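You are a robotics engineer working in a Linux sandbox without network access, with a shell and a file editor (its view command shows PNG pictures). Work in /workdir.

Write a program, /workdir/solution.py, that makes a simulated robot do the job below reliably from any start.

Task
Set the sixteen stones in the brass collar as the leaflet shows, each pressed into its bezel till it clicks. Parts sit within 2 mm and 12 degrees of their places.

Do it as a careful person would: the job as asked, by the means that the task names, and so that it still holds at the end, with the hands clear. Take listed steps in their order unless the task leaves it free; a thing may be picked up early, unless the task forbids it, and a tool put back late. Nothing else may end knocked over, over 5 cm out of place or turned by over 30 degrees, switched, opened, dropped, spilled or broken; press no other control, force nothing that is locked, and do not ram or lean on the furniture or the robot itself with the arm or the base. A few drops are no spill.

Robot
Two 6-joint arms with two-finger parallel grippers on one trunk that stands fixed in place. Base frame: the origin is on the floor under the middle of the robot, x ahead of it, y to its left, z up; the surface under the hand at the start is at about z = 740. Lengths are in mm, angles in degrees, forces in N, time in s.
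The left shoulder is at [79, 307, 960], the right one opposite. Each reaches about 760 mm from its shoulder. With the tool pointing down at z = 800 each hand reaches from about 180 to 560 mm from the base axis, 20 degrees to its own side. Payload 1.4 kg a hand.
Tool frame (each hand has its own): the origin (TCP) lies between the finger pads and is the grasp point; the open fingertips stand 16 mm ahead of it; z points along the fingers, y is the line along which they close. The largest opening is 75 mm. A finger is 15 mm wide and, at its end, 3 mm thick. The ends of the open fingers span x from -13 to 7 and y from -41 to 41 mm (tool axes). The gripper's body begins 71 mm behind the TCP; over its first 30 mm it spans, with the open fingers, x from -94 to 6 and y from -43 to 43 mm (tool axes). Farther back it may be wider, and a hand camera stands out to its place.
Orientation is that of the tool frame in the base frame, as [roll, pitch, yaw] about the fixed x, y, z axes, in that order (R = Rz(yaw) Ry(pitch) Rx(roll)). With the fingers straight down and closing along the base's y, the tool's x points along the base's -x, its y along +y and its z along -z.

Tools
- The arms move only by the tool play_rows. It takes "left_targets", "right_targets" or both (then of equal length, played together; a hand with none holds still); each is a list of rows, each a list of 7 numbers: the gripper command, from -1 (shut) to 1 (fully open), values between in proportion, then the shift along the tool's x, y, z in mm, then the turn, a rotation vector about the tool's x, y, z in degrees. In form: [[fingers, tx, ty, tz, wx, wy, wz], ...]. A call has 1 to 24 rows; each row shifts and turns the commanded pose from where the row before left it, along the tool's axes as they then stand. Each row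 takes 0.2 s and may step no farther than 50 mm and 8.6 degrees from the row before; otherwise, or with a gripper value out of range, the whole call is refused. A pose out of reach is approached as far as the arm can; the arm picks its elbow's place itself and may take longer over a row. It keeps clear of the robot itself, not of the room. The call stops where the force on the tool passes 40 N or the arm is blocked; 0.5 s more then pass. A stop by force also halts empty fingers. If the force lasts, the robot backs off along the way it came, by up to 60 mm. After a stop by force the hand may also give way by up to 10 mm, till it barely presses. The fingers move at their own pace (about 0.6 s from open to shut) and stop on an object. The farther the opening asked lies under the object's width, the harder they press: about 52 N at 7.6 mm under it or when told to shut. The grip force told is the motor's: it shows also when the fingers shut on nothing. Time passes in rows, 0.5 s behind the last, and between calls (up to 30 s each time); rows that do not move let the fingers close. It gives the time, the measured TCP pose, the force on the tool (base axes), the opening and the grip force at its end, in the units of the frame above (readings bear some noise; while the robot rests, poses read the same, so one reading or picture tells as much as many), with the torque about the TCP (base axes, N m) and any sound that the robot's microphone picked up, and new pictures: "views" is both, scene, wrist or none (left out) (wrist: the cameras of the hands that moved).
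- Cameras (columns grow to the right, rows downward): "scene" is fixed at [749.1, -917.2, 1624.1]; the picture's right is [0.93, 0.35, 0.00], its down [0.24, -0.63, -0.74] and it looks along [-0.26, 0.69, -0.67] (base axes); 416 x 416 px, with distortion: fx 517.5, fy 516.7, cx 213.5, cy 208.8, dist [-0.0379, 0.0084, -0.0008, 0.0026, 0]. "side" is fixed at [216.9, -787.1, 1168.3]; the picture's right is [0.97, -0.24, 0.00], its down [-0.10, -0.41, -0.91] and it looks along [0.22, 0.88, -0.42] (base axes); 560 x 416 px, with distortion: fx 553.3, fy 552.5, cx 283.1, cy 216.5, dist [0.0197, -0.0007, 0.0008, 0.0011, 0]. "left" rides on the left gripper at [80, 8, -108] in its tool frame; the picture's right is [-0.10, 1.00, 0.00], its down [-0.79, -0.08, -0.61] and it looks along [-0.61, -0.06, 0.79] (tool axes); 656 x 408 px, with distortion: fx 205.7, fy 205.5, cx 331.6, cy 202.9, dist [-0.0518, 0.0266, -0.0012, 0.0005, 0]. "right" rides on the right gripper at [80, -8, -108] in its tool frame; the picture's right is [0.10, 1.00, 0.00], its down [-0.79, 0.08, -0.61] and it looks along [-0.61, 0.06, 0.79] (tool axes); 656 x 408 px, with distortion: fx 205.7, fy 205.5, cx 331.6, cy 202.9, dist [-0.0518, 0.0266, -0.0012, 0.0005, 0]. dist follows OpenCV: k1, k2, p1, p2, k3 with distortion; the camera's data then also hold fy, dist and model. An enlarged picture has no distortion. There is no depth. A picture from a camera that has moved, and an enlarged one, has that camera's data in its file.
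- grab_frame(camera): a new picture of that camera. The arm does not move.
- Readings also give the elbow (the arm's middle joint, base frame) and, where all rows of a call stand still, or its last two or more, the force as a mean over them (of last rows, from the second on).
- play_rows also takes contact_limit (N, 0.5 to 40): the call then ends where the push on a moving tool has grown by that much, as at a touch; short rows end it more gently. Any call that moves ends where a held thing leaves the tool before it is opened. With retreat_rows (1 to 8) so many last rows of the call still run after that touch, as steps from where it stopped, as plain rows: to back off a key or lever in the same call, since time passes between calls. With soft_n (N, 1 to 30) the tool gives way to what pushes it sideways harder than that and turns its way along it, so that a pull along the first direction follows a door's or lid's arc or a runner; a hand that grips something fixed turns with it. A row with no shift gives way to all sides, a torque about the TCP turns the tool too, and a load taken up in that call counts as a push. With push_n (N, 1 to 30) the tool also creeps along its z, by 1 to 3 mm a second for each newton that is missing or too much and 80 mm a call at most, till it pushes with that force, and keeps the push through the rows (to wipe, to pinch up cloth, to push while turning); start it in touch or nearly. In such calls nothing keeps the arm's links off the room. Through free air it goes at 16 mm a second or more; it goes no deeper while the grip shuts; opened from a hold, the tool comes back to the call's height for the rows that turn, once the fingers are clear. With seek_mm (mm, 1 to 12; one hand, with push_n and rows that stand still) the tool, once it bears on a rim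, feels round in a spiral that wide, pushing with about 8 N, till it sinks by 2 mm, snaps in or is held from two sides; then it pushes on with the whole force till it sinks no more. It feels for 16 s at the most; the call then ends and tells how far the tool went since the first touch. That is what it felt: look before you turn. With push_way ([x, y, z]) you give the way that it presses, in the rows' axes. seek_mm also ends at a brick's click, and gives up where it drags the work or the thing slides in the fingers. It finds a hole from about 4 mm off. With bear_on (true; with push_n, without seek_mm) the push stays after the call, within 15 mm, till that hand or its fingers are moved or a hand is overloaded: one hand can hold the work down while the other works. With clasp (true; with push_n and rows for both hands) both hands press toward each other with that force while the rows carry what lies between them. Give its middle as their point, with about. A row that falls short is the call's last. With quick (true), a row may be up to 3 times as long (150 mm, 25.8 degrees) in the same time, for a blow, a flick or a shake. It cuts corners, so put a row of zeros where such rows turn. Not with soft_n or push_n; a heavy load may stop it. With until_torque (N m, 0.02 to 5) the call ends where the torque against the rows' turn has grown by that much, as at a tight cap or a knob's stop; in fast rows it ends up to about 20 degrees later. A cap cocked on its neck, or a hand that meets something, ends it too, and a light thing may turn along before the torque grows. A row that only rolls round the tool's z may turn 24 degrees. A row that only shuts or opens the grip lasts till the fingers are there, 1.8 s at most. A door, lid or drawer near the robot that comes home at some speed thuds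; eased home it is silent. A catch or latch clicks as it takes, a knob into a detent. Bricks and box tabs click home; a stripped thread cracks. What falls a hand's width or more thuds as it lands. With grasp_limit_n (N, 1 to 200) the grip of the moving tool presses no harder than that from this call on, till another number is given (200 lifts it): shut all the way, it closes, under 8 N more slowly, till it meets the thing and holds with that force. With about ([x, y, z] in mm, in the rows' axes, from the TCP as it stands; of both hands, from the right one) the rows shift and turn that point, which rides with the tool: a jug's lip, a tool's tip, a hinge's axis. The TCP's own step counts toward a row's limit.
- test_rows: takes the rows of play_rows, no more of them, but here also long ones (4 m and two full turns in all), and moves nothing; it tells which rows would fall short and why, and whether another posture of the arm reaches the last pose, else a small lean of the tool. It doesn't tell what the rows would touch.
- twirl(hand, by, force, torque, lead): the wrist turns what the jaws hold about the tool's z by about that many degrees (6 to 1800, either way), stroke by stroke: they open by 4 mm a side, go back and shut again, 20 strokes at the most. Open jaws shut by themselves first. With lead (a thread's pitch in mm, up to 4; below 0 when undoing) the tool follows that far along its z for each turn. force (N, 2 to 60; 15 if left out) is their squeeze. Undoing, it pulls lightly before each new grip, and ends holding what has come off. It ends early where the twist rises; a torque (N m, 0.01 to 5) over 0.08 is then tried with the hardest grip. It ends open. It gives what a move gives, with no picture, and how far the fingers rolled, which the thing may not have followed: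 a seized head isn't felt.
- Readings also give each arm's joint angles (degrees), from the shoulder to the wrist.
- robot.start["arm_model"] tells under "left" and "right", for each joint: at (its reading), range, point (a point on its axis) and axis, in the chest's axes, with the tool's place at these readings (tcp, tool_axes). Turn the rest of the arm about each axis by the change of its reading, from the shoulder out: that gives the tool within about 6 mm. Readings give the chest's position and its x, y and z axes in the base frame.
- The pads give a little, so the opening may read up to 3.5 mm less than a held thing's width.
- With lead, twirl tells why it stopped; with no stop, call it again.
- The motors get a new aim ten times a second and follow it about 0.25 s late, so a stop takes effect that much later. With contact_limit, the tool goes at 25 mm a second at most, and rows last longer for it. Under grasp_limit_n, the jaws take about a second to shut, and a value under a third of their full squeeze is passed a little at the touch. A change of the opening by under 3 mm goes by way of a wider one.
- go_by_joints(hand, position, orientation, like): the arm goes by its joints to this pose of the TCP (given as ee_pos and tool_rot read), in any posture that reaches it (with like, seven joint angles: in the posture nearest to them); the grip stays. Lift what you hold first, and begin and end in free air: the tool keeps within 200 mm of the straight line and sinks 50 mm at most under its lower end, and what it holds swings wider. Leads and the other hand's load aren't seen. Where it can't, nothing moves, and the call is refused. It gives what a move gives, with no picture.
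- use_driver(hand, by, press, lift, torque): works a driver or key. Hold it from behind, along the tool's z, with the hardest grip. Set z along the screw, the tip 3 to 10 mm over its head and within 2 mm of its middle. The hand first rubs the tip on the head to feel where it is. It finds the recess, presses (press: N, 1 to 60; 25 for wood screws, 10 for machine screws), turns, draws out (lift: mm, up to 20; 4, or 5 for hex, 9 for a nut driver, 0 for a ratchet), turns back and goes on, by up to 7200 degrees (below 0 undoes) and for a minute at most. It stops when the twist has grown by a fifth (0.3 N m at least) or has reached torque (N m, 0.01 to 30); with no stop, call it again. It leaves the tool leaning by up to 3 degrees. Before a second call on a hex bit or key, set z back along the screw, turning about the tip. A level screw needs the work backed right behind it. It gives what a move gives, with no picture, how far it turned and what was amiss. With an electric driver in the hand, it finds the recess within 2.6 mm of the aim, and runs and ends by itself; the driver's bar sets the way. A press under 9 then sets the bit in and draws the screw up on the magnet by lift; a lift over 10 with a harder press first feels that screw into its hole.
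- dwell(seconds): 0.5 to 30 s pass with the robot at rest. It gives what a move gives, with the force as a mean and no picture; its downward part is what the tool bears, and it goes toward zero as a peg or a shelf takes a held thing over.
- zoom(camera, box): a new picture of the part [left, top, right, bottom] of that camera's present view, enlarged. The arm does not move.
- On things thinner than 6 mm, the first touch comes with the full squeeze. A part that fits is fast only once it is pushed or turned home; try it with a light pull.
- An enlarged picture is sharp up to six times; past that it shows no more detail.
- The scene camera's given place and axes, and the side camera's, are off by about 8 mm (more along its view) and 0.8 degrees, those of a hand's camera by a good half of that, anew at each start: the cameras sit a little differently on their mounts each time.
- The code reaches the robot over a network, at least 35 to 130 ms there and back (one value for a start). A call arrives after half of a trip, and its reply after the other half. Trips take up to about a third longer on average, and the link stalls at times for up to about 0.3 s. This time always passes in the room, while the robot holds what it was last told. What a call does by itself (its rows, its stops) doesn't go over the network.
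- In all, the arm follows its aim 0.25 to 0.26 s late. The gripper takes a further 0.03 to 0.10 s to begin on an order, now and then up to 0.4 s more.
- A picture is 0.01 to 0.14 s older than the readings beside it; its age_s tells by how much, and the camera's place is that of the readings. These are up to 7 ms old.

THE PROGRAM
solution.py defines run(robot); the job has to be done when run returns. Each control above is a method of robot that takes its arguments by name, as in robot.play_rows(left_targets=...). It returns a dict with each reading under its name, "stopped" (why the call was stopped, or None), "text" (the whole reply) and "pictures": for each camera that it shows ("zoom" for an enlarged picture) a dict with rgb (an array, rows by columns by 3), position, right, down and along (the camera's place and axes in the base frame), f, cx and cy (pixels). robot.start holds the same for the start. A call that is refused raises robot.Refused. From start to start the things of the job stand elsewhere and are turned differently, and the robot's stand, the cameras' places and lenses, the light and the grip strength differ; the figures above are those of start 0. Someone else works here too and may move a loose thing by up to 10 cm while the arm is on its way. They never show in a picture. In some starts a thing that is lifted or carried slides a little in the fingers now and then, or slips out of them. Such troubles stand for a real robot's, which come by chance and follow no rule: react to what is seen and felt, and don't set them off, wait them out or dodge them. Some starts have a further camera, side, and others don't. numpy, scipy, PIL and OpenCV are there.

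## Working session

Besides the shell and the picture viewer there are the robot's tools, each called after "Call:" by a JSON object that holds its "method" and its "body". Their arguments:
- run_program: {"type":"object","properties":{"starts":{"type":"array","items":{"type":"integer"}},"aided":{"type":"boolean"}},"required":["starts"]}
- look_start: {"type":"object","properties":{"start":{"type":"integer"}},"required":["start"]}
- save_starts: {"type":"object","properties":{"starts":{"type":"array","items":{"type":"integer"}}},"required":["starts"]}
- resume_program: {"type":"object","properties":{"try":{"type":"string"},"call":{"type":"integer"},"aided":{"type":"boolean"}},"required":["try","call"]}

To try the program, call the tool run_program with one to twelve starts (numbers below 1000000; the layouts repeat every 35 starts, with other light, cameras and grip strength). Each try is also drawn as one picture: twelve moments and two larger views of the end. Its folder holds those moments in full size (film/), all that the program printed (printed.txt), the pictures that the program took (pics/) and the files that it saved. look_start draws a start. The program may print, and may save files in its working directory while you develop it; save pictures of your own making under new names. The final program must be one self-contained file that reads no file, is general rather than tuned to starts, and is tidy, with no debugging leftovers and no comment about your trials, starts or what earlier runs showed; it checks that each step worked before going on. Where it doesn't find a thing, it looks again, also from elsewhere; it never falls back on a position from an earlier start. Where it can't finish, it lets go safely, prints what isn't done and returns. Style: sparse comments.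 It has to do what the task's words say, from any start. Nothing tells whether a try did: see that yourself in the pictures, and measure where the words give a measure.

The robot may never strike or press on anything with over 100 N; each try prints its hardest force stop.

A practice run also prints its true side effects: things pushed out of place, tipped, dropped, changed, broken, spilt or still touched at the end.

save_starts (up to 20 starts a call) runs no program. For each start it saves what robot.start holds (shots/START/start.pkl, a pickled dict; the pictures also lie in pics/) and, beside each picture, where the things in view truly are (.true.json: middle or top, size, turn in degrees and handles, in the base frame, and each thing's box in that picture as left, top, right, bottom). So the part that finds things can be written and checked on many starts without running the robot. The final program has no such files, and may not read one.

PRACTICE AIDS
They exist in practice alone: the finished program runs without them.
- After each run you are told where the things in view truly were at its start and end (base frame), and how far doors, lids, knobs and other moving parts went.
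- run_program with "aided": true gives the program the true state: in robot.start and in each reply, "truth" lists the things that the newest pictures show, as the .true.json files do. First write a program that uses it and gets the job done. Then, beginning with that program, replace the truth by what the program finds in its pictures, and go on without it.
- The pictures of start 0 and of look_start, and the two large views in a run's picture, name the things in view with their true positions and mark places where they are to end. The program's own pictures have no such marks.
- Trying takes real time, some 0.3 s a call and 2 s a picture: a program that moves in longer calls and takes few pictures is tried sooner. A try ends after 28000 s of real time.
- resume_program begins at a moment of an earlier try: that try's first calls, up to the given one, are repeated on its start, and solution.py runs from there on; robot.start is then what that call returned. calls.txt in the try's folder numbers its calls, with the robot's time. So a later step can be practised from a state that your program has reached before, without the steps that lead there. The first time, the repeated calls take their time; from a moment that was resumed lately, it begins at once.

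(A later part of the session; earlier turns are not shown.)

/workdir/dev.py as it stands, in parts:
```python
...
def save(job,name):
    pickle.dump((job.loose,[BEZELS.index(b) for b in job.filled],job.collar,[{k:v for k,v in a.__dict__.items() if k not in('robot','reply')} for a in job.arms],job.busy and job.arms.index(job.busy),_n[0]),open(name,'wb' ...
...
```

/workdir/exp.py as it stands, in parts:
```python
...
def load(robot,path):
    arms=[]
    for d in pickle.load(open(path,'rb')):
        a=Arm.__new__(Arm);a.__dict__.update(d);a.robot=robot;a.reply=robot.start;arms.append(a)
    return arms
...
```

Call:
{"method": "run_program", "body": {"starts": [123,124,125,126,127,128,129,130,131,132,133,134]}}

```text
start 123: the program ran to its end; ended at 1399 s after 907 calls; force stops 0; side effects: none; picture: runs/046_start123/film.png
truly, at the start (base frame, mm): small round red stone middle [370.0, 262.0, 746.0], turned 162.0 degrees; square blue stone middle [471.0, -90.0, 758.0], turned 25.0 degrees; small round white stone middle [640.0, 193.0, 758.0], turned -104.0 degrees; large round red stone middle [549.0, -182.0, 758.0], turned 1.0 degrees; small round white stone middle [406.0, 211.0, 746.0], turned 38.0 degrees; square blue stone middle [360.0, 172.0, 746.0], turned -76.0 degrees; small round red stone middle [408.0, 305.0, 746.0], turned -177.0 degrees; small round teal stone middle [494.0, 246.0, 758.0], turned -112.0 degrees; oval orange stone middle [637.0, 314.0, 758.0], turned 49.0 degrees; large round teal stone middle [377.0, -242.0, 746.0], turned -71.0 degrees; oval blue stone middle [636.0, -193.0, 758.0], turned 100.0 degrees; teardrop teal stone middle [571.0, 301.0, 758.0], turned -23.0 degrees; oval blue stone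 middle [404.0, -136.0, 746.0], turned -164.0 degrees; large round teal stone middle [511.0, 207.0, 758.0], turned -109.0 degrees; oval orange stone middle [348.0, 38.0, 746.0], turned 83.0 degrees; small round teal stone middle [593.0, -281.0, 746.0], turned -118.0 degrees
truly, at the end (base frame, mm): small round red stone middle [569.0, 130.0, 760.0], turned 116.0 degrees; square blue stone middle [538.0, -6.0, 760.0], turned 90.0 degrees; small round white stone middle [516.0, 21.0, 760.0], turned 180.0 degrees; large round red stone middle [508.0, 55.0, 760.0], turned -18.0 degrees; small round white stone middle [516.0, 89.0, 760.0], turned 28.0 degrees; square blue stone middle [538.0, 116.0, 760.0], turned -90.0 degrees; small round red stone middle [569.0, -20.0, 760.0], turned 82.0 degrees; small round teal stone middle [551.0, 161.0, 760.0], turned -137.0 degrees; oval orange stone middle [520.0, -35.0, 760.0], turned 96.0 degrees; large round teal stone middle [495.0, -10.0, 760.0], turned -56.0 degrees; oval blue stone middle [479.0, 89.0, 760.0], turned 90.0 degrees; teardrop teal stone middle [470.0, 55.0, 760.0], turned -90.0 degrees; oval blue stone middle [479.0, 21.0, 760.0], turned -93.0 degrees; large round teal stone middle [495.0, 120.0, 760.0], turned -124.0 degrees; oval orange stone middle [520.0, 145.0, 760.0], turned 89.0 degrees; small round teal stone middle [551.0, -51.0, 760.0], turned -70.0 degrees
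All sixteen stones have clicked into their bezels.

start 124: the program ran to its end; ended at 1462 s after 915 calls; force stops 0; side effects: none; picture: runs/046_start124/film.png
truly, at the start (base frame, mm): small round red stone middle [437.0, 306.0, 758.0], turned -114.0 degrees; square blue stone middle [456.0, -230.0, 758.0], turned -14.0 degrees; small round white stone middle [615.0, 203.0, 758.0], turned -63.0 degrees; large round red stone middle [583.0, -255.0, 746.0], turned 148.0 degrees; small round white stone middle [562.0, 203.0, 758.0], turned 149.0 degrees; square blue stone middle [499.0, -176.0, 758.0], turned -63.0 degrees; small round red stone middle [356.0, 310.0, 746.0], turned 161.0 degrees; small round teal stone middle [623.0, 295.0, 758.0], turned 13.0 degrees; oval orange stone middle [640.0, 364.0, 746.0], turned 54.0 degrees; large round teal stone middle [609.0, -109.0, 758.0], turned 171.0 degrees; oval blue stone middle [425.0, -9.0, 758.0], turned -76.0 degrees; teardrop teal stone middle [571.0, 434.0, 746.0], turned -79.0 degrees; oval blue stone middle [642.0, -168.0, 758.0], turned 29.0 degrees; large round teal stone middle [406.0, 238.0, 746.0], turned -4.0 degrees; oval orange stone middle [391.0, 131.0, 746.0], turned -128.0 degrees; small round teal stone middle [385.0, 83.0, 747.0], turned -93.0 degrees
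truly, at the end (base frame, mm): small round red stone middle [569.0, -20.0, 760.0], turned -157.0 degrees; square blue stone middle [538.0, 116.0, 760.0], turned 0.0 degrees; small round white stone middle [516.0, 21.0, 760.0], turned -28.0 degrees; large round red stone middle [508.0, 55.0, 760.0], turned -140.0 degrees; small round white stone middle [516.0, 89.0, 760.0], turned 138.0 degrees; square blue stone middle [538.0, -6.0, 760.0], turned 0.0 degrees; small round red stone middle [569.0, 130.0, 760.0], turned 102.0 degrees; small round teal stone middle [551.0, 161.0, 760.0], turned -63.0 degrees; oval orange stone middle [520.0, -35.0, 760.0], turned 91.0 degrees; large round teal stone middle [495.0, -10.0, 760.0], turned -174.0 degrees; oval blue stone middle [480.0, 89.0, 760.0], turned -90.0 degrees; teardrop teal stone middle [470.0, 55.0, 760.0], turned -90.0 degrees; oval blue stone middle [480.0, 21.0, 760.0], turned 90.0 degrees; large round teal stone middle [495.0, 120.0, 760.0], turned -31.0 degrees; oval orange stone middle [520.0, 145.0, 760.0], turned -89.0 degrees; small round teal stone middle [551.0, -51.0, 760.0], turned 135.0 degrees
All sixteen stones have clicked into their bezels.

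start 125: the program ran to its end; ended at 1826 s after 1209 calls; force stops 0; side effects: none; picture: runs/046_start125/film.png
truly, at the start (base frame, mm): small round red stone middle [559.0, 314.0, 746.0], turned 58.0 degrees; square blue stone middle [707.0, -250.0, 758.0], turned 84.0 degrees; small round white stone middle [394.0, 139.0, 746.0], turned -135.0 degrees; large round red stone middle [458.0, 105.0, 746.0], turned -3.0 degrees; small round white stone middle [460.0, 180.0, 746.0], turned -88.0 degrees; square blue stone middle [388.0, -211.0, 746.0], turned 29.0 degrees; small round red stone middle [529.0, 158.0, 758.0], turned -132.0 degrees; small round teal stone middle [475.0, -117.0, 758.0], turned 77.0 degrees; oval orange stone middle [474.0, 223.0, 758.0], turned -130.0 degrees; large round teal stone middle [436.0, -36.0, 750.0], turned 99.0 degrees; oval blue stone middle [670.0, -291.0, 758.0], turned 156.0 degrees; teardrop teal stone middle [615.0, 215.0, 758.0], turned 114.0 degrees; oval blue stone middle [684.0, -191.0, 758.0], turned 178.0 degrees; large round teal stone middle [415.0, -86.0, 746.0], turned -63.0 degrees; oval orange stone middle [531.0, -369.0, 746.0], turned -96.0 degrees; small round teal stone middle [494.0, -319.0, 758.0], turned 81.0 degrees
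truly, at the end (base frame, mm): small round red stone middle [619.0, -120.0, 760.0], turned -29.0 degrees; square blue stone middle [588.0, -106.0, 760.0], turned 91.0 degrees; small round white stone middle [566.0, -11.0, 760.0], turned -119.0 degrees; large round red stone middle [558.0, -45.0, 760.0], turned -7.0 degrees; small round white stone middle [566.0, -79.0, 760.0], turned -159.0 degrees; square blue stone middle [588.0, 16.0, 760.0], turned 90.0 degrees; small round red stone middle [619.0, 30.0, 760.0], turned 174.0 degrees; small round teal stone middle [601.0, 61.0, 760.0], turned 83.0 degrees; oval orange stone middle [570.0, -135.0, 760.0], turned -89.0 degrees; large round teal stone middle [545.0, -110.0, 760.0], turned 127.0 degrees; oval blue stone middle [530.0, -11.0, 760.0], turned -91.0 degrees; teardrop teal stone middle [520.0, -45.0, 760.0], turned -89.0 degrees; oval blue stone middle [530.0, -79.0, 760.0], turned -91.0 degrees; large round teal stone middle [545.0, 20.0, 760.0], turned -48.0 degrees; oval orange stone middle [570.0, 45.0, 760.0], turned -87.0 degrees; small round teal stone middle [601.0, -151.0, 760.0], turned 125.0 degrees
All sixteen stones have clicked into their bezels.

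start 126: the program ran to its end; ended at 2402 s after 1377 calls; force stops 0; side effects: none; picture: runs/046_start126/film.png
truly, at the start (base frame, mm): small round red stone middle [612.0, 256.0, 758.0], turned 131.0 degrees; square blue stone middle [452.0, -237.0, 746.0], turned 131.0 degrees; small round white stone middle [450.0, 77.0, 746.0], turned -175.0 degrees; large round red stone middle [640.0, -196.0, 758.0], turned -23.0 degrees; small round white stone middle [407.0, 345.0, 746.0], turned -81.0 degrees; square blue stone middle [653.0, -158.0, 758.0], turned -33.0 degrees; small round red stone middle [415.0, 133.0, 746.0], turned 65.0 degrees; small round teal stone middle [630.0, 366.0, 746.0], turned -117.0 degrees; oval orange stone middle [405.0, 259.0, 746.0], turned -97.0 degrees; large round teal stone middle [453.0, 7.0, 746.0], turned 163.0 degrees; oval blue stone middle [663.0, -234.0, 758.0], turned -42.0 degrees; teardrop teal stone middle [403.0, 182.0, 746.0], turned 104.0 degrees; oval blue stone middle [408.0, -46.0, 746.0], turned 20.0 degrees; large round teal stone middle [479.0, 276.0, 758.0], turned -116.0 degrees; oval orange stone middle [475.0, -305.0, 746.0], turned -170.0 degrees; small round teal stone middle [541.0, -384.0, 746.0], turned -129.0 degrees
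truly, at the end (base frame, mm): small round red stone middle [619.0, 80.0, 760.0], turned 103.0 degrees; square blue stone middle [587.0, 65.0, 760.0], turned 180.0 degrees; small round white stone middle [565.0, -29.0, 760.0], turned -178.0 degrees; large round red stone middle [557.0, 5.0, 760.0], turned -21.0 degrees; small round white stone middle [565.0, 39.0, 760.0], turned -112.0 degrees; square blue stone middle [587.0, -56.0, 760.0], turned 0.0 degrees; small round red stone middle [618.0, -71.0, 760.0], turned 116.0 degrees; small round teal stone middle [648.0, 464.0, 746.0], turned -114.0 degrees; oval orange stone middle [405.0, 259.0, 746.0], turned -97.0 degrees; large round teal stone middle [545.0, 70.0, 760.0], turned 138.0 degrees; oval blue stone middle [529.0, -29.0, 760.0], turned -92.0 degrees; teardrop teal stone middle [519.0, 5.0, 760.0], turned -88.0 degrees; oval blue stone middle [529.0, 39.0, 760.0], turned 91.0 degrees; large round teal stone middle [544.0, -60.0, 760.0], turned -164.0 degrees; oval orange stone middle [475.0, -305.0, 746.0], turned -170.0 degrees; small round teal stone middle [601.0, 110.0, 760.0], turned -33.0 degrees
Trying again with the small teal stone: it lies otherwise.
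Stopped: a small teal stone is not to be found
Not set: small teal stone at -72 degrees; oval orange stone at 54 degrees; oval orange stone at -54 degrees

start 127: the program ran to its end; ended at 1596 s after 1027 calls; force stops 0; side effects: none; picture: runs/046_start127/film.png
truly, at the start (base frame, mm): small round red stone middle [346.0, 119.0, 746.0], turned -12.0 degrees; square blue stone middle [465.0, -130.0, 758.0], turned -150.0 degrees; small round white stone middle [499.0, 399.0, 758.0], turned -63.0 degrees; large round red stone middle [641.0, -69.0, 758.0], turned -47.0 degrees; small round white stone middle [412.0, 514.0, 746.0], turned 37.0 degrees; square blue stone middle [404.0, 56.0, 746.0], turned 33.0 degrees; small round red stone middle [337.0, 224.0, 746.0], turned 41.0 degrees; small round teal stone middle [379.0, 74.0, 746.0], turned 12.0 degrees; oval orange stone middle [627.0, 370.0, 758.0], turned 153.0 degrees; large round teal stone middle [294.0, -85.0, 746.0], turned -42.0 degrees; oval blue stone middle [604.0, 10.0, 758.0], turned 36.0 degrees; teardrop teal stone middle [568.0, 511.0, 746.0], turned 177.0 degrees; oval blue stone middle [449.0, -38.0, 758.0], turned 92.0 degrees; large round teal stone middle [650.0, 323.0, 758.0], turned -169.0 degrees; oval orange stone middle [315.0, 71.0, 746.0], turned 42.0 degrees; small round teal stone middle [620.0, -117.0, 758.0], turned 37.0 degrees
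truly, at the end (base frame, mm): small round red stone middle [569.0, 230.0, 760.0], turned -59.0 degrees; square blue stone middle [538.0, 216.0, 760.0], turned -179.0 degrees; small round white stone middle [516.0, 121.0, 760.0], turned -83.0 degrees; large round red stone middle [508.0, 155.0, 760.0], turned -62.0 degrees; small round white stone middle [516.0, 189.0, 760.0], turned -28.0 degrees; square blue stone middle [538.0, 94.0, 760.0], turned 0.0 degrees; small round red stone middle [569.0, 80.0, 760.0], turned 27.0 degrees; small round teal stone middle [551.0, 261.0, 760.0], turned -33.0 degrees; oval orange stone middle [520.0, 65.0, 760.0], turned 90.0 degrees; large round teal stone middle [495.0, 220.0, 760.0], turned -10.0 degrees; oval blue stone middle [480.0, 121.0, 760.0], turned 88.0 degrees; teardrop teal stone middle [470.0, 155.0, 760.0], turned -92.0 degrees; oval blue stone middle [479.0, 189.0, 760.0], turned 89.0 degrees; large round teal stone middle [495.0, 90.0, 760.0], turned -165.0 degrees; oval orange stone middle [520.0, 245.0, 760.0], turned 90.0 degrees; small round teal stone middle [551.0, 49.0, 760.0], turned 75.0 degrees
All sixteen stones have clicked into their bezels.

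start 128: the program ran to its end; ended at 1376 s after 826 calls; force stops 0; side effects: none; picture: runs/046_start128/film.png
truly, at the start (base frame, mm): small round red stone middle [636.0, 268.0, 758.0], turned 110.0 degrees; square blue stone middle [372.0, -63.0, 746.0], turned -168.0 degrees; small round white stone middle [428.0, 363.0, 746.0], turned -34.0 degrees; large round red stone middle [347.0, -4.0, 746.0], turned -180.0 degrees; small round white stone middle [350.0, 245.0, 746.0], turned -31.0 degrees; square blue stone middle [643.0, -112.0, 758.0], turned -106.0 degrees; small round red stone middle [526.0, 200.0, 758.0], turned -152.0 degrees; small round teal stone middle [571.0, 323.0, 758.0], turned 30.0 degrees; oval orange stone middle [593.0, 257.0, 758.0], turned -28.0 degrees; large round teal stone middle [585.0, -196.0, 758.0], turned -126.0 degrees; oval blue stone middle [407.0, -181.0, 746.0], turned -109.0 degrees; teardrop teal stone middle [353.0, 93.0, 746.0], turned -28.0 degrees; oval blue stone middle [491.0, -251.0, 746.0], turned 82.0 degrees; large round teal stone middle [475.0, 235.0, 758.0], turned 129.0 degrees; oval orange stone middle [427.0, -95.0, 758.0], turned -2.0 degrees; small round teal stone middle [421.0, -232.0, 758.0], turned -62.0 degrees
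truly, at the end (base frame, mm): small round red stone middle [569.0, -20.0, 760.0], turned 113.0 degrees; square blue stone middle [538.0, 116.0, 760.0], turned -180.0 degrees; small round white stone middle [516.0, 21.0, 760.0], turned -97.0 degrees; large round red stone middle [508.0, 55.0, 760.0], turned -133.0 degrees; small round white stone middle [516.0, 89.0, 760.0], turned -40.0 degrees; square blue stone middle [538.0, -6.0, 760.0], turned -90.0 degrees; small round red stone middle [569.0, 130.0, 760.0], turned 163.0 degrees; small round teal stone middle [551.0, 161.0, 760.0], turned -13.0 degrees; oval orange stone middle [520.0, 145.0, 760.0], turned -90.0 degrees; large round teal stone middle [495.0, -10.0, 760.0], turned -112.0 degrees; oval blue stone middle [480.0, 89.0, 760.0], turned -92.0 degrees; teardrop teal stone middle [470.0, 55.0, 760.0], turned -88.0 degrees; oval blue stone middle [479.0, 21.0, 760.0], turned 90.0 degrees; large round teal stone middle [495.0, 120.0, 760.0], turned 114.0 degrees; oval orange stone middle [520.0, -35.0, 760.0], turned -91.0 degrees; small round teal stone middle [551.0, -51.0, 760.0], turned -35.0 degrees
Trying again with the small red stone: it lies otherwise.
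All sixteen stones have clicked into their bezels.

start 129: the program ran to its end; ended at 2075 s after 1248 calls; force stops 0; side effects: none; picture: runs/046_start129/film.png
truly, at the start (base frame, mm): small round red stone middle [368.0, -87.0, 746.0], turned 24.0 degrees; square blue stone middle [381.0, -129.0, 746.0], turned 58.0 degrees; small round white stone middle [689.0, 93.0, 758.0], turned -113.0 degrees; large round red stone middle [422.0, -368.0, 746.0], turned -94.0 degrees; small round white stone middle [361.0, 93.0, 746.0], turned -32.0 degrees; square blue stone middle [631.0, -318.0, 758.0], turned -159.0 degrees; small round red stone middle [451.0, -72.0, 746.0], turned 126.0 degrees; small round teal stone middle [652.0, 300.0, 746.0], turned 17.0 degrees; oval orange stone middle [457.0, 3.0, 747.0], turned 128.0 degrees; large round teal stone middle [554.0, -354.0, 746.0], turned 60.0 degrees; oval blue stone middle [313.0, -245.0, 746.0], turned 177.0 degrees; teardrop teal stone middle [299.0, 4.0, 746.0], turned -74.0 degrees; oval blue stone middle [442.0, 62.0, 747.0], turned -12.0 degrees; large round teal stone middle [637.0, 182.0, 758.0], turned -179.0 degrees; oval orange stone middle [665.0, -202.0, 758.0], turned 22.0 degrees; small round teal stone middle [670.0, -250.0, 758.0], turned 46.0 degrees
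truly, at the end (base frame, mm): small round red stone middle [619.0, 30.0, 760.0], turned 38.0 degrees; square blue stone middle [588.0, 16.0, 760.0], turned 90.0 degrees; small round white stone middle [566.0, -79.0, 760.0], turned -159.0 degrees; large round red stone middle [558.0, -45.0, 760.0], turned -79.0 degrees; small round white stone middle [566.0, -11.0, 760.0], turned -7.0 degrees; square blue stone middle [588.0, -106.0, 760.0], turned -91.0 degrees; small round red stone middle [619.0, -120.0, 760.0], turned -166.0 degrees; small round teal stone middle [601.0, 60.0, 760.0], turned -32.0 degrees; oval orange stone middle [570.0, -135.0, 760.0], turned -88.0 degrees; large round teal stone middle [546.0, -110.0, 760.0], turned 55.0 degrees; oval blue stone middle [530.0, -11.0, 760.0], turned 89.0 degrees; teardrop teal stone middle [520.0, -45.0, 760.0], turned -93.0 degrees; oval blue stone middle [530.0, -79.0, 760.0], turned -93.0 degrees; large round teal stone middle [546.0, 20.0, 760.0], turned 152.0 degrees; oval orange stone middle [570.0, 45.0, 760.0], turned 95.0 degrees; small round teal stone middle [601.0, -151.0, 760.0], turned 85.0 degrees
Trying again with the oval blue stone: the fingers do not get round it.
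Trying again with the oval orange stone: the fingers do not get round it.
All sixteen stones have clicked into their bezels.

start 130: the program ran to its end; ended at 1468 s after 958 calls; force stops 0; side effects: none; picture: runs/046_start130/film.png
truly, at the start (base frame, mm): small round red stone middle [410.0, 331.0, 746.0], turned 36.0 degrees; square blue stone middle [415.0, 39.0, 746.0], turned 158.0 degrees; small round white stone middle [357.0, 167.0, 746.0], turned 104.0 degrees; large round red stone middle [452.0, 129.0, 746.0], turned 90.0 degrees; small round white stone middle [659.0, 147.0, 758.0], turned -54.0 degrees; square blue stone middle [511.0, -203.0, 758.0], turned 170.0 degrees; small round red stone middle [414.0, 100.0, 746.0], turned -57.0 degrees; small round teal stone middle [491.0, 152.0, 758.0], turned -98.0 degrees; oval orange stone middle [448.0, -118.0, 746.0], turned 63.0 degrees; large round teal stone middle [407.0, -103.0, 746.0], turned 72.0 degrees; oval blue stone middle [657.0, -161.0, 758.0], turned -177.0 degrees; teardrop teal stone middle [349.0, 308.0, 746.0], turned -60.0 degrees; oval blue stone middle [595.0, -345.0, 746.0], turned 132.0 degrees; large round teal stone middle [681.0, 189.0, 758.0], turned 116.0 degrees; oval orange stone middle [466.0, -336.0, 746.0], turned 156.0 degrees; small round teal stone middle [452.0, 91.0, 746.0], turned 61.0 degrees
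truly, at the end (base frame, mm): small round red stone middle [619.0, -70.0, 760.0], turned -7.0 degrees; square blue stone middle [588.0, 66.0, 760.0], turned -180.0 degrees; small round white stone middle [566.0, 39.0, 760.0], turned 115.0 degrees; large round red stone middle [558.0, 5.0, 760.0], turned 91.0 degrees; small round white stone middle [566.0, -29.0, 760.0], turned -51.0 degrees; square blue stone middle [588.0, -56.0, 760.0], turned 179.0 degrees; small round red stone middle [619.0, 80.0, 760.0], turned -67.0 degrees; small round teal stone middle [601.0, 111.0, 760.0], turned -104.0 degrees; oval orange stone middle [570.0, 95.0, 760.0], turned 89.0 degrees; large round teal stone middle [545.0, 70.0, 760.0], turned 88.0 degrees; oval blue stone middle [530.0, -29.0, 760.0], turned -90.0 degrees; teardrop teal stone middle [520.0, 5.0, 760.0], turned -89.0 degrees; oval blue stone middle [530.0, 39.0, 760.0], turned 90.0 degrees; large round teal stone middle [545.0, -60.0, 760.0], turned 77.0 degrees; oval orange stone middle [570.0, -85.0, 760.0], turned 90.0 degrees; small round teal stone middle [601.0, -101.0, 760.0], turned 101.0 degrees
All sixteen stones have clicked into their bezels.

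start 131: the program ran to its end; ended at 1510 s after 955 calls; force stops 0; side effects: none; picture: runs/046_start131/film.png
truly, at the start (base frame, mm): small round red stone middle [431.0, 244.0, 758.0], turned -47.0 degrees; square blue stone middle [596.0, -171.0, 758.0], turned -96.0 degrees; small round white stone middle [422.0, 7.0, 758.0], turned -45.0 degrees; large round red stone middle [404.0, -38.0, 746.0], turned -93.0 degrees; small round white stone middle [573.0, 323.0, 758.0], turned 93.0 degrees; square blue stone middle [536.0, -224.0, 758.0], turned -3.0 degrees; small round red stone middle [535.0, -120.0, 758.0], turned -2.0 degrees; small round teal stone middle [456.0, 390.0, 746.0], turned -171.0 degrees; oval orange stone middle [632.0, 363.0, 746.0], turned -124.0 degrees; large round teal stone middle [586.0, -214.0, 758.0], turned 159.0 degrees; oval blue stone middle [352.0, 4.0, 746.0], turned 140.0 degrees; teardrop teal stone middle [395.0, 103.0, 746.0], turned -9.0 degrees; oval blue stone middle [503.0, -181.0, 758.0], turned 28.0 degrees; large round teal stone middle [538.0, 365.0, 746.0], turned -67.0 degrees; oval orange stone middle [524.0, -295.0, 746.0], turned 36.0 degrees; small round teal stone middle [616.0, -124.0, 758.0], turned 22.0 degrees
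truly, at the end (base frame, mm): small round red stone middle [569.0, 130.0, 760.0], turned -96.0 degrees; square blue stone middle [540.0, -6.0, 760.0], turned -90.0 degrees; small round white stone middle [517.0, 20.0, 760.0], turned -65.0 degrees; large round red stone middle [509.0, 54.0, 760.0], turned -89.0 degrees; small round white stone middle [516.0, 88.0, 760.0], turned 81.0 degrees; square blue stone middle [538.0, 115.0, 760.0], turned 92.0 degrees; small round red stone middle [571.0, -21.0, 760.0], turned 23.0 degrees; small round teal stone middle [550.0, 160.0, 760.0], turned 129.0 degrees; oval orange stone middle [519.0, 144.0, 760.0], turned -89.0 degrees; large round teal stone middle [497.0, -12.0, 760.0], turned -173.0 degrees; oval blue stone middle [480.0, 88.0, 760.0], turned 90.0 degrees; teardrop teal stone middle [471.0, 53.0, 760.0], turned -89.0 degrees; oval blue stone middle [481.0, 19.0, 760.0], turned 94.0 degrees; large round teal stone middle [495.0, 119.0, 760.0], turned -167.0 degrees; oval orange stone middle [522.0, -36.0, 760.0], turned 90.0 degrees; small round teal stone middle [553.0, -51.0, 760.0], turned 50.0 degrees
Trying again with the oval blue stone: it lies otherwise.
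All sixteen stones have clicked into their bezels.

start 132: the program ran to its end; ended at 1467 s after 888 calls; force stops 0; side effects: none; picture: runs/046_start132/film.png
truly, at the start (base frame, mm): small round red stone middle [590.0, 341.0, 758.0], turned 107.0 degrees; square blue stone middle [434.0, -253.0, 746.0], turned -139.0 degrees; small round white stone middle [541.0, 204.0, 758.0], turned 80.0 degrees; large round red stone middle [562.0, -301.0, 746.0], turned -161.0 degrees; small round white stone middle [406.0, 168.0, 746.0], turned -158.0 degrees; square blue stone middle [345.0, -121.0, 746.0], turned 152.0 degrees; small round red stone middle [587.0, 390.0, 746.0], turned 10.0 degrees; small round teal stone middle [348.0, 394.0, 746.0], turned 161.0 degrees; oval orange stone middle [468.0, 248.0, 758.0], turned -149.0 degrees; large round teal stone middle [335.0, -58.0, 746.0], turned 70.0 degrees; oval blue stone middle [469.0, -132.0, 758.0], turned 140.0 degrees; teardrop teal stone middle [594.0, 298.0, 758.0], turned 18.0 degrees; oval blue stone middle [404.0, -171.0, 746.0], turned 50.0 degrees; large round teal stone middle [412.0, 305.0, 751.0], turned -67.0 degrees; oval orange stone middle [401.0, 7.0, 746.0], turned 65.0 degrees; small round teal stone middle [653.0, -196.0, 758.0], turned 172.0 degrees
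truly, at the end (base frame, mm): small round red stone middle [569.0, -20.0, 760.0], turned -94.0 degrees; square blue stone middle [538.0, -5.0, 760.0], turned 180.0 degrees; small round white stone middle [516.0, 89.0, 760.0], turned 62.0 degrees; large round red stone middle [508.0, 55.0, 760.0], turned -159.0 degrees; small round white stone middle [516.0, 21.0, 760.0], turned -145.0 degrees; square blue stone middle [538.0, 116.0, 760.0], turned -180.0 degrees; small round red stone middle [569.0, 131.0, 760.0], turned -62.0 degrees; small round teal stone middle [551.0, 161.0, 760.0], turned 102.0 degrees; oval orange stone middle [520.0, 145.0, 760.0], turned -90.0 degrees; large round teal stone middle [495.0, 120.0, 760.0], turned 145.0 degrees; oval blue stone middle [480.0, 90.0, 760.0], turned 90.0 degrees; teardrop teal stone middle [470.0, 55.0, 760.0], turned -91.0 degrees; oval blue stone middle [480.0, 21.0, 760.0], turned 89.0 degrees; large round teal stone middle [495.0, -10.0, 760.0], turned -111.0 degrees; oval orange stone middle [520.0, -35.0, 760.0], turned 91.0 degrees; small round teal stone middle [551.0, -50.0, 760.0], turned -167.0 degrees
All sixteen stones have clicked into their bezels.

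start 133: the program ran to its end; ended at 1350 s after 848 calls; force stops 0; side effects: none; picture: runs/046_start133/film.png
truly, at the start (base frame, mm): small round red stone middle [400.0, 66.0, 746.0], turned -8.0 degrees; square blue stone middle [352.0, 169.0, 746.0], turned -102.0 degrees; small round white stone middle [381.0, 315.0, 746.0], turned -127.0 degrees; large round red stone middle [656.0, -138.0, 758.0], turned 58.0 degrees; small round white stone middle [315.0, 372.0, 746.0], turned -78.0 degrees; square blue stone middle [406.0, 23.0, 746.0], turned -5.0 degrees; small round red stone middle [422.0, 106.0, 758.0], turned 33.0 degrees; small round teal stone middle [605.0, 342.0, 758.0], turned 106.0 degrees; oval orange stone middle [340.0, 449.0, 746.0], turned 170.0 degrees; large round teal stone middle [324.0, 121.0, 746.0], turned 103.0 degrees; oval blue stone middle [406.0, -203.0, 746.0], turned 70.0 degrees; teardrop teal stone middle [617.0, 253.0, 758.0], turned 37.0 degrees; oval blue stone middle [485.0, -72.0, 758.0], turned -172.0 degrees; large round teal stone middle [490.0, 406.0, 746.0], turned -99.0 degrees; oval orange stone middle [472.0, 282.0, 758.0], turned 95.0 degrees; small round teal stone middle [331.0, -66.0, 746.0], turned -55.0 degrees
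truly, at the end (base frame, mm): small round red stone middle [569.0, 180.0, 760.0], turned -57.0 degrees; square blue stone middle [538.0, 166.0, 760.0], turned 180.0 degrees; small round white stone middle [516.0, 139.0, 760.0], turned -148.0 degrees; large round red stone middle [508.0, 105.0, 760.0], turned 120.0 degrees; small round white stone middle [516.0, 71.0, 760.0], turned -112.0 degrees; square blue stone middle [538.0, 44.0, 760.0], turned -2.0 degrees; small round red stone middle [569.0, 30.0, 760.0], turned 6.0 degrees; small round teal stone middle [551.0, 0.0, 760.0], turned 87.0 degrees; oval orange stone middle [520.0, 15.0, 760.0], turned 89.0 degrees; large round teal stone middle [495.0, 170.0, 760.0], turned 39.0 degrees; oval blue stone middle [479.0, 71.0, 760.0], turned 90.0 degrees; teardrop teal stone middle [470.0, 105.0, 760.0], turned -90.0 degrees; oval blue stone middle [479.0, 139.0, 760.0], turned -89.0 degrees; large round teal stone middle [495.0, 40.0, 760.0], turned -112.0 degrees; oval orange stone middle [520.0, 195.0, 760.0], turned 90.0 degrees; small round teal stone middle [551.0, 211.0, 760.0], turned -53.0 degrees
All sixteen stones have clicked into their bezels.

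start 134: the program ran to its end; ended at 1545 s after 1000 calls; force stops 0; side effects: none; picture: runs/046_start134/film.png
truly, at the start (base frame, mm): small round red stone middle [423.0, 294.0, 758.0], turned -72.0 degrees; square blue stone middle [617.0, -212.0, 758.0], turned -107.0 degrees; small round white stone middle [370.0, 332.0, 746.0], turned 31.0 degrees; large round red stone middle [299.0, -125.0, 746.0], turned -51.0 degrees; small round white stone middle [593.0, 274.0, 758.0], turned 168.0 degrees; square blue stone middle [658.0, -122.0, 758.0], turned 116.0 degrees; small round red stone middle [403.0, 187.0, 746.0], turned -163.0 degrees; small round teal stone middle [418.0, 401.0, 746.0], turned 88.0 degrees; oval orange stone middle [621.0, 226.0, 758.0], turned -64.0 degrees; large round teal stone middle [406.0, 5.0, 750.0], turned -88.0 degrees; oval blue stone middle [540.0, -292.0, 746.0], turned -162.0 degrees; teardrop teal stone middle [413.0, 80.0, 753.0], turned -114.0 degrees; oval blue stone middle [571.0, -192.0, 758.0], turned -22.0 degrees; large round teal stone middle [354.0, 173.0, 746.0], turned 135.0 degrees; oval orange stone middle [402.0, -139.0, 746.0], turned 77.0 degrees; small round teal stone middle [616.0, -137.0, 758.0], turned 166.0 degrees
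truly, at the end (base frame, mm): small round red stone middle [569.0, -20.0, 760.0], turned -115.0 degrees; square blue stone middle [538.0, 116.0, 760.0], turned -88.0 degrees; small round white stone middle [516.0, 89.0, 760.0], turned -8.0 degrees; large round red stone middle [508.0, 55.0, 760.0], turned 23.0 degrees; small round white stone middle [516.0, 21.0, 760.0], turned -151.0 degrees; square blue stone middle [538.0, -6.0, 760.0], turned -180.0 degrees; small round red stone middle [569.0, 130.0, 760.0], turned 128.0 degrees; small round teal stone middle [551.0, 161.0, 760.0], turned -13.0 degrees; oval orange stone middle [520.0, -35.0, 760.0], turned -92.0 degrees; large round teal stone middle [495.0, -10.0, 760.0], turned 62.0 degrees; oval blue stone middle [480.0, 21.0, 760.0], turned -96.0 degrees; teardrop teal stone middle [470.0, 55.0, 760.0], turned -92.0 degrees; oval blue stone middle [480.0, 89.0, 760.0], turned -90.0 degrees; large round teal stone middle [495.0, 120.0, 760.0], turned 120.0 degrees; oval orange stone middle [520.0, 145.0, 760.0], turned 89.0 degrees; small round teal stone middle [551.0, -51.0, 760.0], turned -156.0 degrees
All sixteen stones have clicked into their bezels.
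```

```bash
cd /workdir && cat > tmp/t47.py <<'E'
import json,glob,numpy as np,re
P=[];B=[]
import pickle
C={}
for f in glob.glob('../runs/0[34]*_start*/log.txt'): pass
cs=pickle.load(open('../data/collars.pkl','rb'));print(type(cs),list(cs.items())[:2] if isinstance(cs,dict) else cs[:2])
E
cd tmp; python t47.py; cd ..; python - <<'E'
from PIL import Image
W=Image.new('RGB',(416*4,416*3))
for i,s in enumerate([0,4,9,13,17,21,22,24,26,30,32,34]):
    W.paste(Image.open(f'shots/{s}/pics/000_scene.png').convert('RGB').resize((416,416)),(i%4*416,i//4*416))
W.save('tmp/a.png')
E
```

```text
<class 'dict'> [(0, (586, 6, 0)), (1, (586, 156, 0))]
```

View /workdir/tmp/a.png

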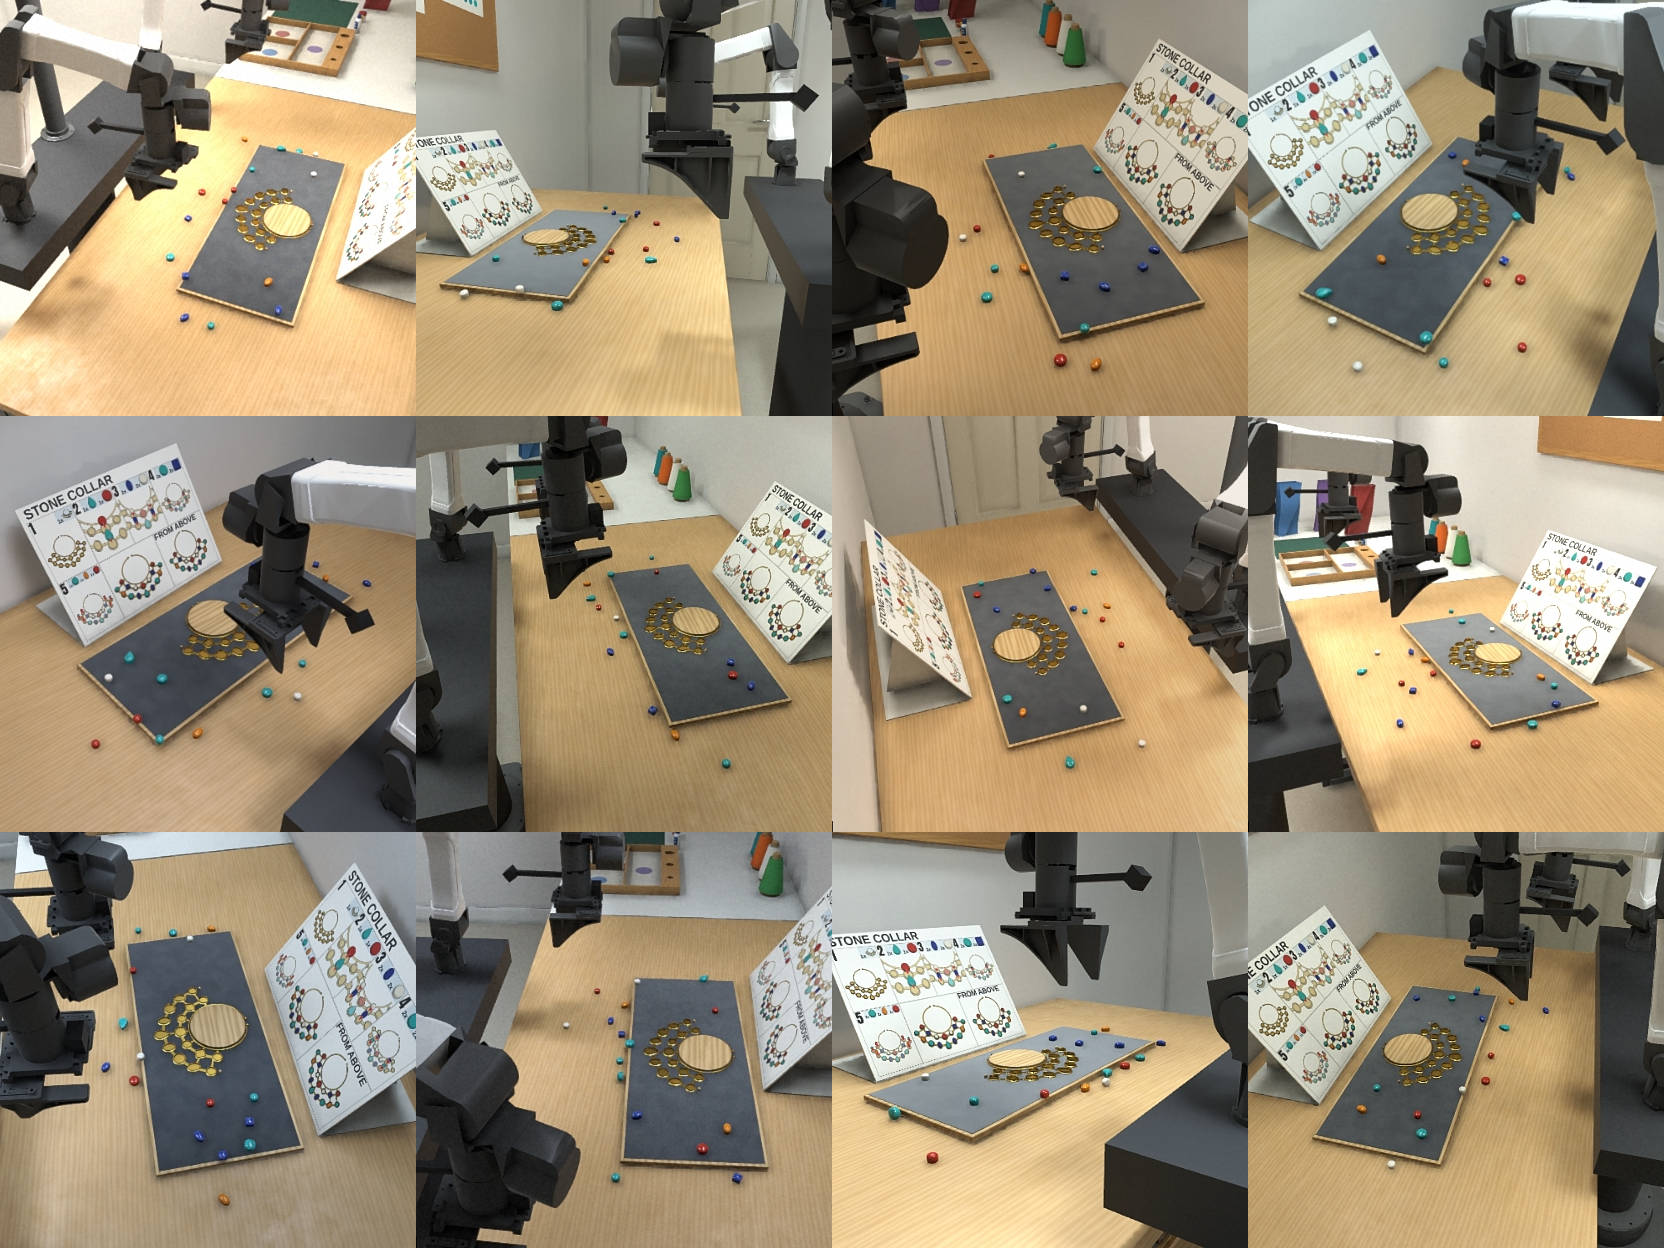

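```bash
cd /workdir && cat > tmp/t47.py <<'E'
import json,glob,numpy as np,re,pickle
cs=pickle.load(open('../data/collars.pkl','rb'))
P=[]
for s in range(35):
    seen={}
    for f in glob.glob(f'../shots/{s}/pics/000_*.true.json'):
        for x in json.load(open(f))['things']:
            if 'stone' in x['name']: seen[tuple(x['centre'])]=x
    for c in seen: P.append((s,*c[:2],c[0]-cs[s][0],c[1]-cs[s][1]))
P=np.array(P);np.set_printoptions(suppress=True,linewidth=200)
print(P.min(0),P.max(0))
for k in (1,2,3,4): print(k,np.percentile(P[:,k],[0,1,5,95,99,100]))
r=np.minimum(np.hypot(P[:,1]-60,P[:,2]-300),np.hypot(P[:,1]-60,P[:,2]+300));print(np.sort(r)[-30:].round())
E
cd tmp; python t47.py; grep -h -A3 "MISHAP it lies otherwise" ../runs/0[34]*/log.txt | grep -c .; for f in ../runs/0[34]*/log.txt; do grep -B3 -A6 "MISHAP it lies otherwise" $f | grep "^PLAN\|^found" | cut -c1-110 | sed "s|^|${f:8:12} |"; done | awk '{print}' | head -90
```

```text
[   0.  275. -395. -337. -390.] [ 34. 761. 522. 127. 381.]
1 [275.   293.16 324.   650.2  709.52 761.  ]
2 [-395.   -368.42 -303.    390.1   454.88  522.  ]
3 [-337.   -304.52 -271.     50.1    67.84  127.  ]
4 [-390.  -357.  -324.   319.7  358.   381. ]
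[607. 608. 609. 609. 610. 610. 612. 613. 613. 613. 616. 618. 618. 624. 625. 626. 629. 631. 633. 642. 644. 649. 650. 656. 658. 662. 669. 677. 703. 728.]
146
030_start11/ PLAN large red stone at 0 degrees left direct [-175.   52.   -6.] (2, 12)->(0, 12) held [-11.   -0.   -3.8] ga
030_start11/ found large red [-168.   53.    8.] t0 2 0.43 | d [-2.8  1.6  1.5] yaw 0.0  #43
030_start11/ PLAN large red stone at 0 degrees left direct [-168.   53.    6.] (-36, 22)->(0, 22) held [-4.1  0.  -4.8] gap
030_start11/ found small white [-257.  -44.   -2.] t0 2 1.7 | d [-5.3 -0.   3.8] yaw -0.0  #89
030_start11/ PLAN small white stone at -26 degrees right direct [-257.  -44.   -6.] (46, 22)->(15, 22) held [-4.1  0.  -4.8
030_start11/ found small white [-255.  -45.   -2.] t0 2 1.72 | d [-3.1 -0.7  4.2] yaw -0.0  #92
030_start11/ PLAN small white stone at -26 degrees right direct [-255.  -45.   -6.] (73, 22)->(15, 22) held [-4.1  0.  -4.8
030_start11/ found small white [-256.  -44.   -2.] t0 2 1.52 | d [-3.7  0.2  4.2] yaw 0.0  #95
030_start11/ PLAN small white stone at -26 degrees left direct [-256.  -44.   -6.] (-45, 22)->(15, 22) held [-4.1  0.  -4.8
030_start13/ found small white [-232.   -4.   -2.] t0 2 1.57 | d [-4.9 -0.1  3.8] yaw -0.0  #94
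030_start13/ PLAN small white stone at -26 degrees right direct [-232.   -4.   -6.] (48, 22)->(15, 22) held [-4.1  0.  -4.8
030_start13/ found small white [-248.   82.   -3.] t0 2 1.71 | d [-3.2  2.2  2.7] yaw -0.0  #97
030_start13/ PLAN small white stone at -26 degrees right direct [-248.   82.   -6.] (54, 22)->(15, 22) held [-4.1  0.  -4.8
030_start15/ PLAN large teal stone at -36 degrees right direct [-161.   46.    6.] (46, 22)->(30, 22) held [-4.1  0.  -4.8]
030_start15/ found large teal [-145.  100.    7.] t0 2 0.84 | d [-2.2  0.3  0.7] yaw 0.0  #99
030_start15/ PLAN large teal stone at -36 degrees left direct [-145.  100.    6.] (-16, 22)->(30, 22) held [-4.1 -0.  -4.8]
030_start15/ found square blue [-48.  74.  19.] t165 5 0.69 | d [-1.5 15.3 10.1] yaw 4.3 WRONG square blue stone 17 #130
030_start15/ PLAN square blue stone at 52 degrees left relay [-48.  74.  19.] (-3, 57)->(-105, -36) held [-4.5  0.  -4.8] g
030_start15/ found square blue [-49.  64.  12.] t17 2 0.41 | d [-1.9  4.6  3.2] yaw -0.2  #143
030_start15/ PLAN square blue stone at 52 degrees left relay [-49.  64.  12.] (-7, 12)->(0, -8) held [-10.9  -0.   -5.6] ga
030_start15/ found square blue [-45.  71.  18.] t10 3 0.46 | d [0.5 9.7 7.8] yaw 1.0  #157
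030_start15/ PLAN square blue stone at 52 degrees left relay [-45.  71.  18.] (37, 12)->(-45, 2) held [-5.2  0.2 -6.3] gap 
030_start19/ PLAN small teal stone at -72 degrees left relay [-203.   29.   -4.] (-2, -18)->(-45, 53) held [-9.7 -0.  -7.2]
030_start19/ found small teal [-239.   72.   -5.] t178 3 0.65 | d [-2.6  2.1  1.4] yaw -0.0  #169
030_start19/ PLAN small teal stone at -72 degrees right relay [-239.   72.   -6.] (54, 53)->(90, -36) held [-4.9 -0.  -3.6]
030_start3/l PLAN small white stone at -26 degrees right direct [-277.  105.   -6.] (70, 22)->(15, 22) held [-4.1  0.  -4.8
030_start3/l found small white [-276.  103.   -0.] t0 2 1.52 | d [-3.  -0.3  5.6] yaw -0.0  #87
030_start3/l PLAN small white stone at -26 degrees right direct [-276.  103.   -6.] (-256, 22)->(15, 22) held [-4.1 -0.  -4
030_start4/l found small white [ 23. 314.  -3.] t163 2 1.2 | d [-4.2  4.6  3.1] yaw 0.0  #103
030_start4/l PLAN small white stone at -26 degrees left relay [ 23. 314.  -6.] (36, 49)->(-90, -36) held [-2.  -0.3 -7.5] g
030_start4/l found small white [ 23. 315.  -2.] t163 2 1.59 | d [-4.3  5.6  3.6] yaw -0.0  #106
030_start4/l PLAN small white stone at -26 degrees left relay [ 23. 315.  -6.] (32, 49)->(-90, -36) held [-4.6 -0.3 -4.4] g
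030_start4/l found small white [ 23. 315.  -3.] t163 2 1.38 | d [-4.2  5.6  3.1] yaw -0.0  #109
030_start4/l PLAN small white stone at -26 degrees left relay [ 23. 315.  -6.] (-1, 49)->(-90, -36) held [-4.8 -0.4 -4.3] g
030_start4/l found small white [-299.   77.   -2.] t91 2 1.17 | d [-3.7  3.5  2.3] yaw -0.0  #113
032_start0/l PLAN small white stone at 26 degrees left direct [  7. 321.  -6.] (12, 12)->(-30, 12) held [-5.2  0.  -5. ] ga
032_start0/l found small white [ -0. 308.  -4.] t0 3 1.52 | d [-1.   4.4  2.3] yaw 0.0  #102
032_start0/l PLAN small white stone at 26 degrees left direct [ -0. 308.  -6.] (82, 12)->(-30, 12) held [-5.2  0.  -5. ] ga
032_start5/l PLAN square blue stone at 52 degrees right relay [   7. -346.   -6.] (-15, 22)->(45, 22) held [-4.1  0.  -4.8]
032_start5/l found square blue [  22. -419.   -6.] t0 2 0.85 | d [-1.3  0.6 -0.4] yaw -0.8  #193
032_start5/l PLAN square blue stone at 52 degrees right relay [  27. -270.    6.] (-15, 22)->(45, 22) held [-4.1  0.  -4.8]
032_start5/l PLAN small teal stone at -72 degrees right relay [ -37. -107.   11.] (-256, 2)->(75, 2) held [-6.1  0.  -3.3] 
032_start5/l PLAN small teal stone at -72 degrees right relay [ -37. -107.   11.] (-61, 2)->(75, 2) held [-6.1  0.  -3.3] g
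035_start21/ found teardrop teal [-298.   56.   -4.] t0 2 0.56 | d [-1.8  2.5  1.5] yaw 179.5  #36
035_start21/ PLAN teardrop teal stone at 0 degrees right set [-298.   56.   -6.] (28, 22)->(15, 22) held [-7.7 -1.  -3.4] g
035_start21/ found teardrop teal [-292.  108.   -5.] t0 2 0.59 | d [-3.   2.2  1.2] yaw 179.1  #39
035_start21/ PLAN teardrop teal stone at 0 degrees right set [-292.  108.   -6.] (11, 22)->(0, 22) held [-7.8 -0.  -3.3] ga
035_start22/ PLAN small white stone at -26 degrees left set [-90. 247.   6.] (33, 2)->(15, 2) held [-6.2  0.  -5.8] gap 31 
035_start22/ found small white [-142.  206.    8.] t0 2 2.4 | d [-3.   2.6  2. ] yaw -0.0  #84
035_start22/ PLAN small white stone at -26 degrees left set [-142.  206.    6.] (32, 2)->(15, 2) held [-6.2  0.  -5.8] gap 
035_start32/ PLAN small white stone at 26 degrees left relay [ 63. 185.   6.] (-8, 43)->(-45, 43) held [-4.1  0.  -4.4] gap
035_start32/ found small white [ 62. 180.   8.] t0 2 2.35 | d [-1.2  0.3  2. ] yaw 0.0  #95
035_start32/ PLAN small white stone at 26 degrees left set [ 62. 180.   6.] (-124, -36)->(75, -36) held [-10.8   0.   -2.2]
036_start9/l found small white [-334.  114.   -4.] t0 2 1.5 | d [-4.1  3.1  2.5] yaw 0.0  #115
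036_start9/l PLAN small white stone at -26 degrees right set [-334.  114.   -6.] (50, 30)->(15, 30) held [-4.7  0.  -4.2] g
036_start9/l found small white [-334.  111.   -1.] t0 2 1.7 | d [-4.3 -0.   5.5] yaw 0.0  #118
036_start9/l PLAN small white stone at -26 degrees right set [-334.  111.   -6.] (79, 30)->(15, 30) held [-4.7  0.  -4.2] g
036_start9/l found small white [-335.  111.   -0.] t0 2 1.38 | d [-4.9  0.3  5.7] yaw -0.0  #121
036_start9/l PLAN small white stone at -26 degrees right set [-335.  111.   -6.] (-31, 30)->(15, 30) held [-4.7 -0.  -4.2] 
037_start43/ PLAN oval blue stone at 18 degrees left set [-200.  -94.   -6.] (-53, 2)->(0, 2) held [-6.2  0.  -5.8] gap 30 
037_start43/ found oval blue [-194.  -15.   -6.] t0 2 0.89 | d [-1.6  2.8  0.4] yaw 0.8  #51
037_start43/ PLAN oval blue stone at 18 degrees left set [-194.  -15.   -6.] (-56, 2)->(0, 2) held [-8.2  0.  -5.7] gap 30 
037_start48/ PLAN square blue stone at -52 degrees left relay [-193.   52.   -6.] (0, -18)->(-90, 53) held [-9.1 -0.  -5.8]
037_start48/ found square blue [-206.  107.   -4.] t179 2 0.43 | d [-2.7  2.8  1.9] yaw 1.1  #135
037_start48/ PLAN square blue stone at -52 degrees right relay [-206.  107.   -6.] (12, 53)->(90, -36) held [-4.9 -0.  -3.6
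037_start59/ PLAN square blue stone at -52 degrees right set [  -8. -276.    6.] (-24, 30)->(45, 30) held [-4.7  0.  -4.2] 
037_start59/ found square blue [  64. -219.    7.] t0 2 0.47 | d [-1.6 -3.   1.1] yaw 0.1  #149
037_start59/ PLAN square blue stone at -52 degrees right relay [  64. -219.    6.] (-27, 53)->(45, 53) held [-4.8  0.  -3.6
040_start44/ found small white [-334.   38.   -2.] t0 2 1.46 | d [-5.3  1.8  4.4] yaw -0.0  #97
040_start44/ PLAN small white stone at 26 degrees left set [-334.   38.   -6.] (-47, 43)->(-15, 43) held [-4.1 -0.  -4.4] g
040_start44/ found small white [-335.   37.   -2.] t0 2 1.63 | d [-6.5  0.6  4.4] yaw -0.0  #100
040_start44/ PLAN small white stone at 26 degrees right set [-335.   37.   -6.] (46, 37)->(0, 37) held [-3.6 -0.  -4.8] gap
040_start44/ PLAN small teal stone at 72 degrees right relay [-40. 105.  11.] (29, 49)->(30, 49) held [-2.6  0.  -2.3] gap 
040_start44/ PLAN small teal stone at 72 degrees left relay [-38. 106.  11.] (-31, 43)->(-45, 43) held [-2.4  0.  -2.6] gap
040_start44/ PLAN small teal stone at 72 degrees left relay [-42. 104.  11.] (1, 43)->(-45, 43) held [-2.4  0.  -2.6] gap 3
041_start35/ PLAN teardrop teal stone at 0 degrees left relay [-96. 283.   6.] (1, 2)->(0, 2) held [-10.2  -0.   -5.6] gap 
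041_start35/ found teardrop teal [-53. 228.   7.] t0 2 0.9 | d [-1.4  2.   1. ] yaw -179.5  #37
041_start35/ PLAN teardrop teal stone at 0 degrees left set [-53. 228.   6.] (11, 12)->(0, 12) held [-9.  -0.  -4.2] gap 35
041_start38/ PLAN large red stone at 0 degrees right set [-184. -283.   -6.] (-2, 30)->(0, 30) held [-4.7  0.  -4.2] gap 36
041_start38/ found large red [-237. -209.   -5.] t0 2 0.79 | d [-1.9  0.6  0.7] yaw 0.0  #44
041_start38/ PLAN large red stone at 0 degrees left set [-237. -209.   -6.] (-57, 22)->(0, 22) held [-4.1  0.  -4.8] gap 36
041_start41/ PLAN oval orange stone at -54 degrees right relay [  43. -201.    6.] (30, 43)->(90, 43) held [-4.1  0.  -4.4]
041_start41/ found oval orange [ -52. -225.    7.] t0 2 0.94 | d [-1.5 -2.1  1.2] yaw -0.1  #212
041_start41/ PLAN oval orange stone at -54 degrees right set [ -52. -225.    6.] (-55, 22)->(0, 22) held [-4.1 -0.  -4.8] g
041_start42/ PLAN small red stone at 78 degrees left set [-23. 214.   6.] (-4, 22)->(-60, 22) held [-4.1 -0.  -4.8] gap 31 
041_start42/ found small red [ 38. 253.   7.] t0 2 1.51 | d [-1.1  5.1  1.1] yaw 0.0  #125
041_start42/ PLAN small red stone at 78 degrees left set [ 38. 253.   6.] (18, 22)->(-60, 22) held [-4.1  0.  -4.8] gap 31 
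041_start51/ PLAN large red stone at 0 degrees right set [-205.  -17.   -6.] (32, 22)->(15, 22) held [-4.1  0.  -4.8] gap 3
041_start51/ found large red [-213.   44.   -4.] t0 2 0.89 | d [-2.2  0.1  1.8] yaw -0.0  #50
041_start51/ PLAN large red stone at 0 degrees right set [-213.   44.   -6.] (43, 22)->(15, 22) held [-4.1 -0.  -4.8] gap 3
```

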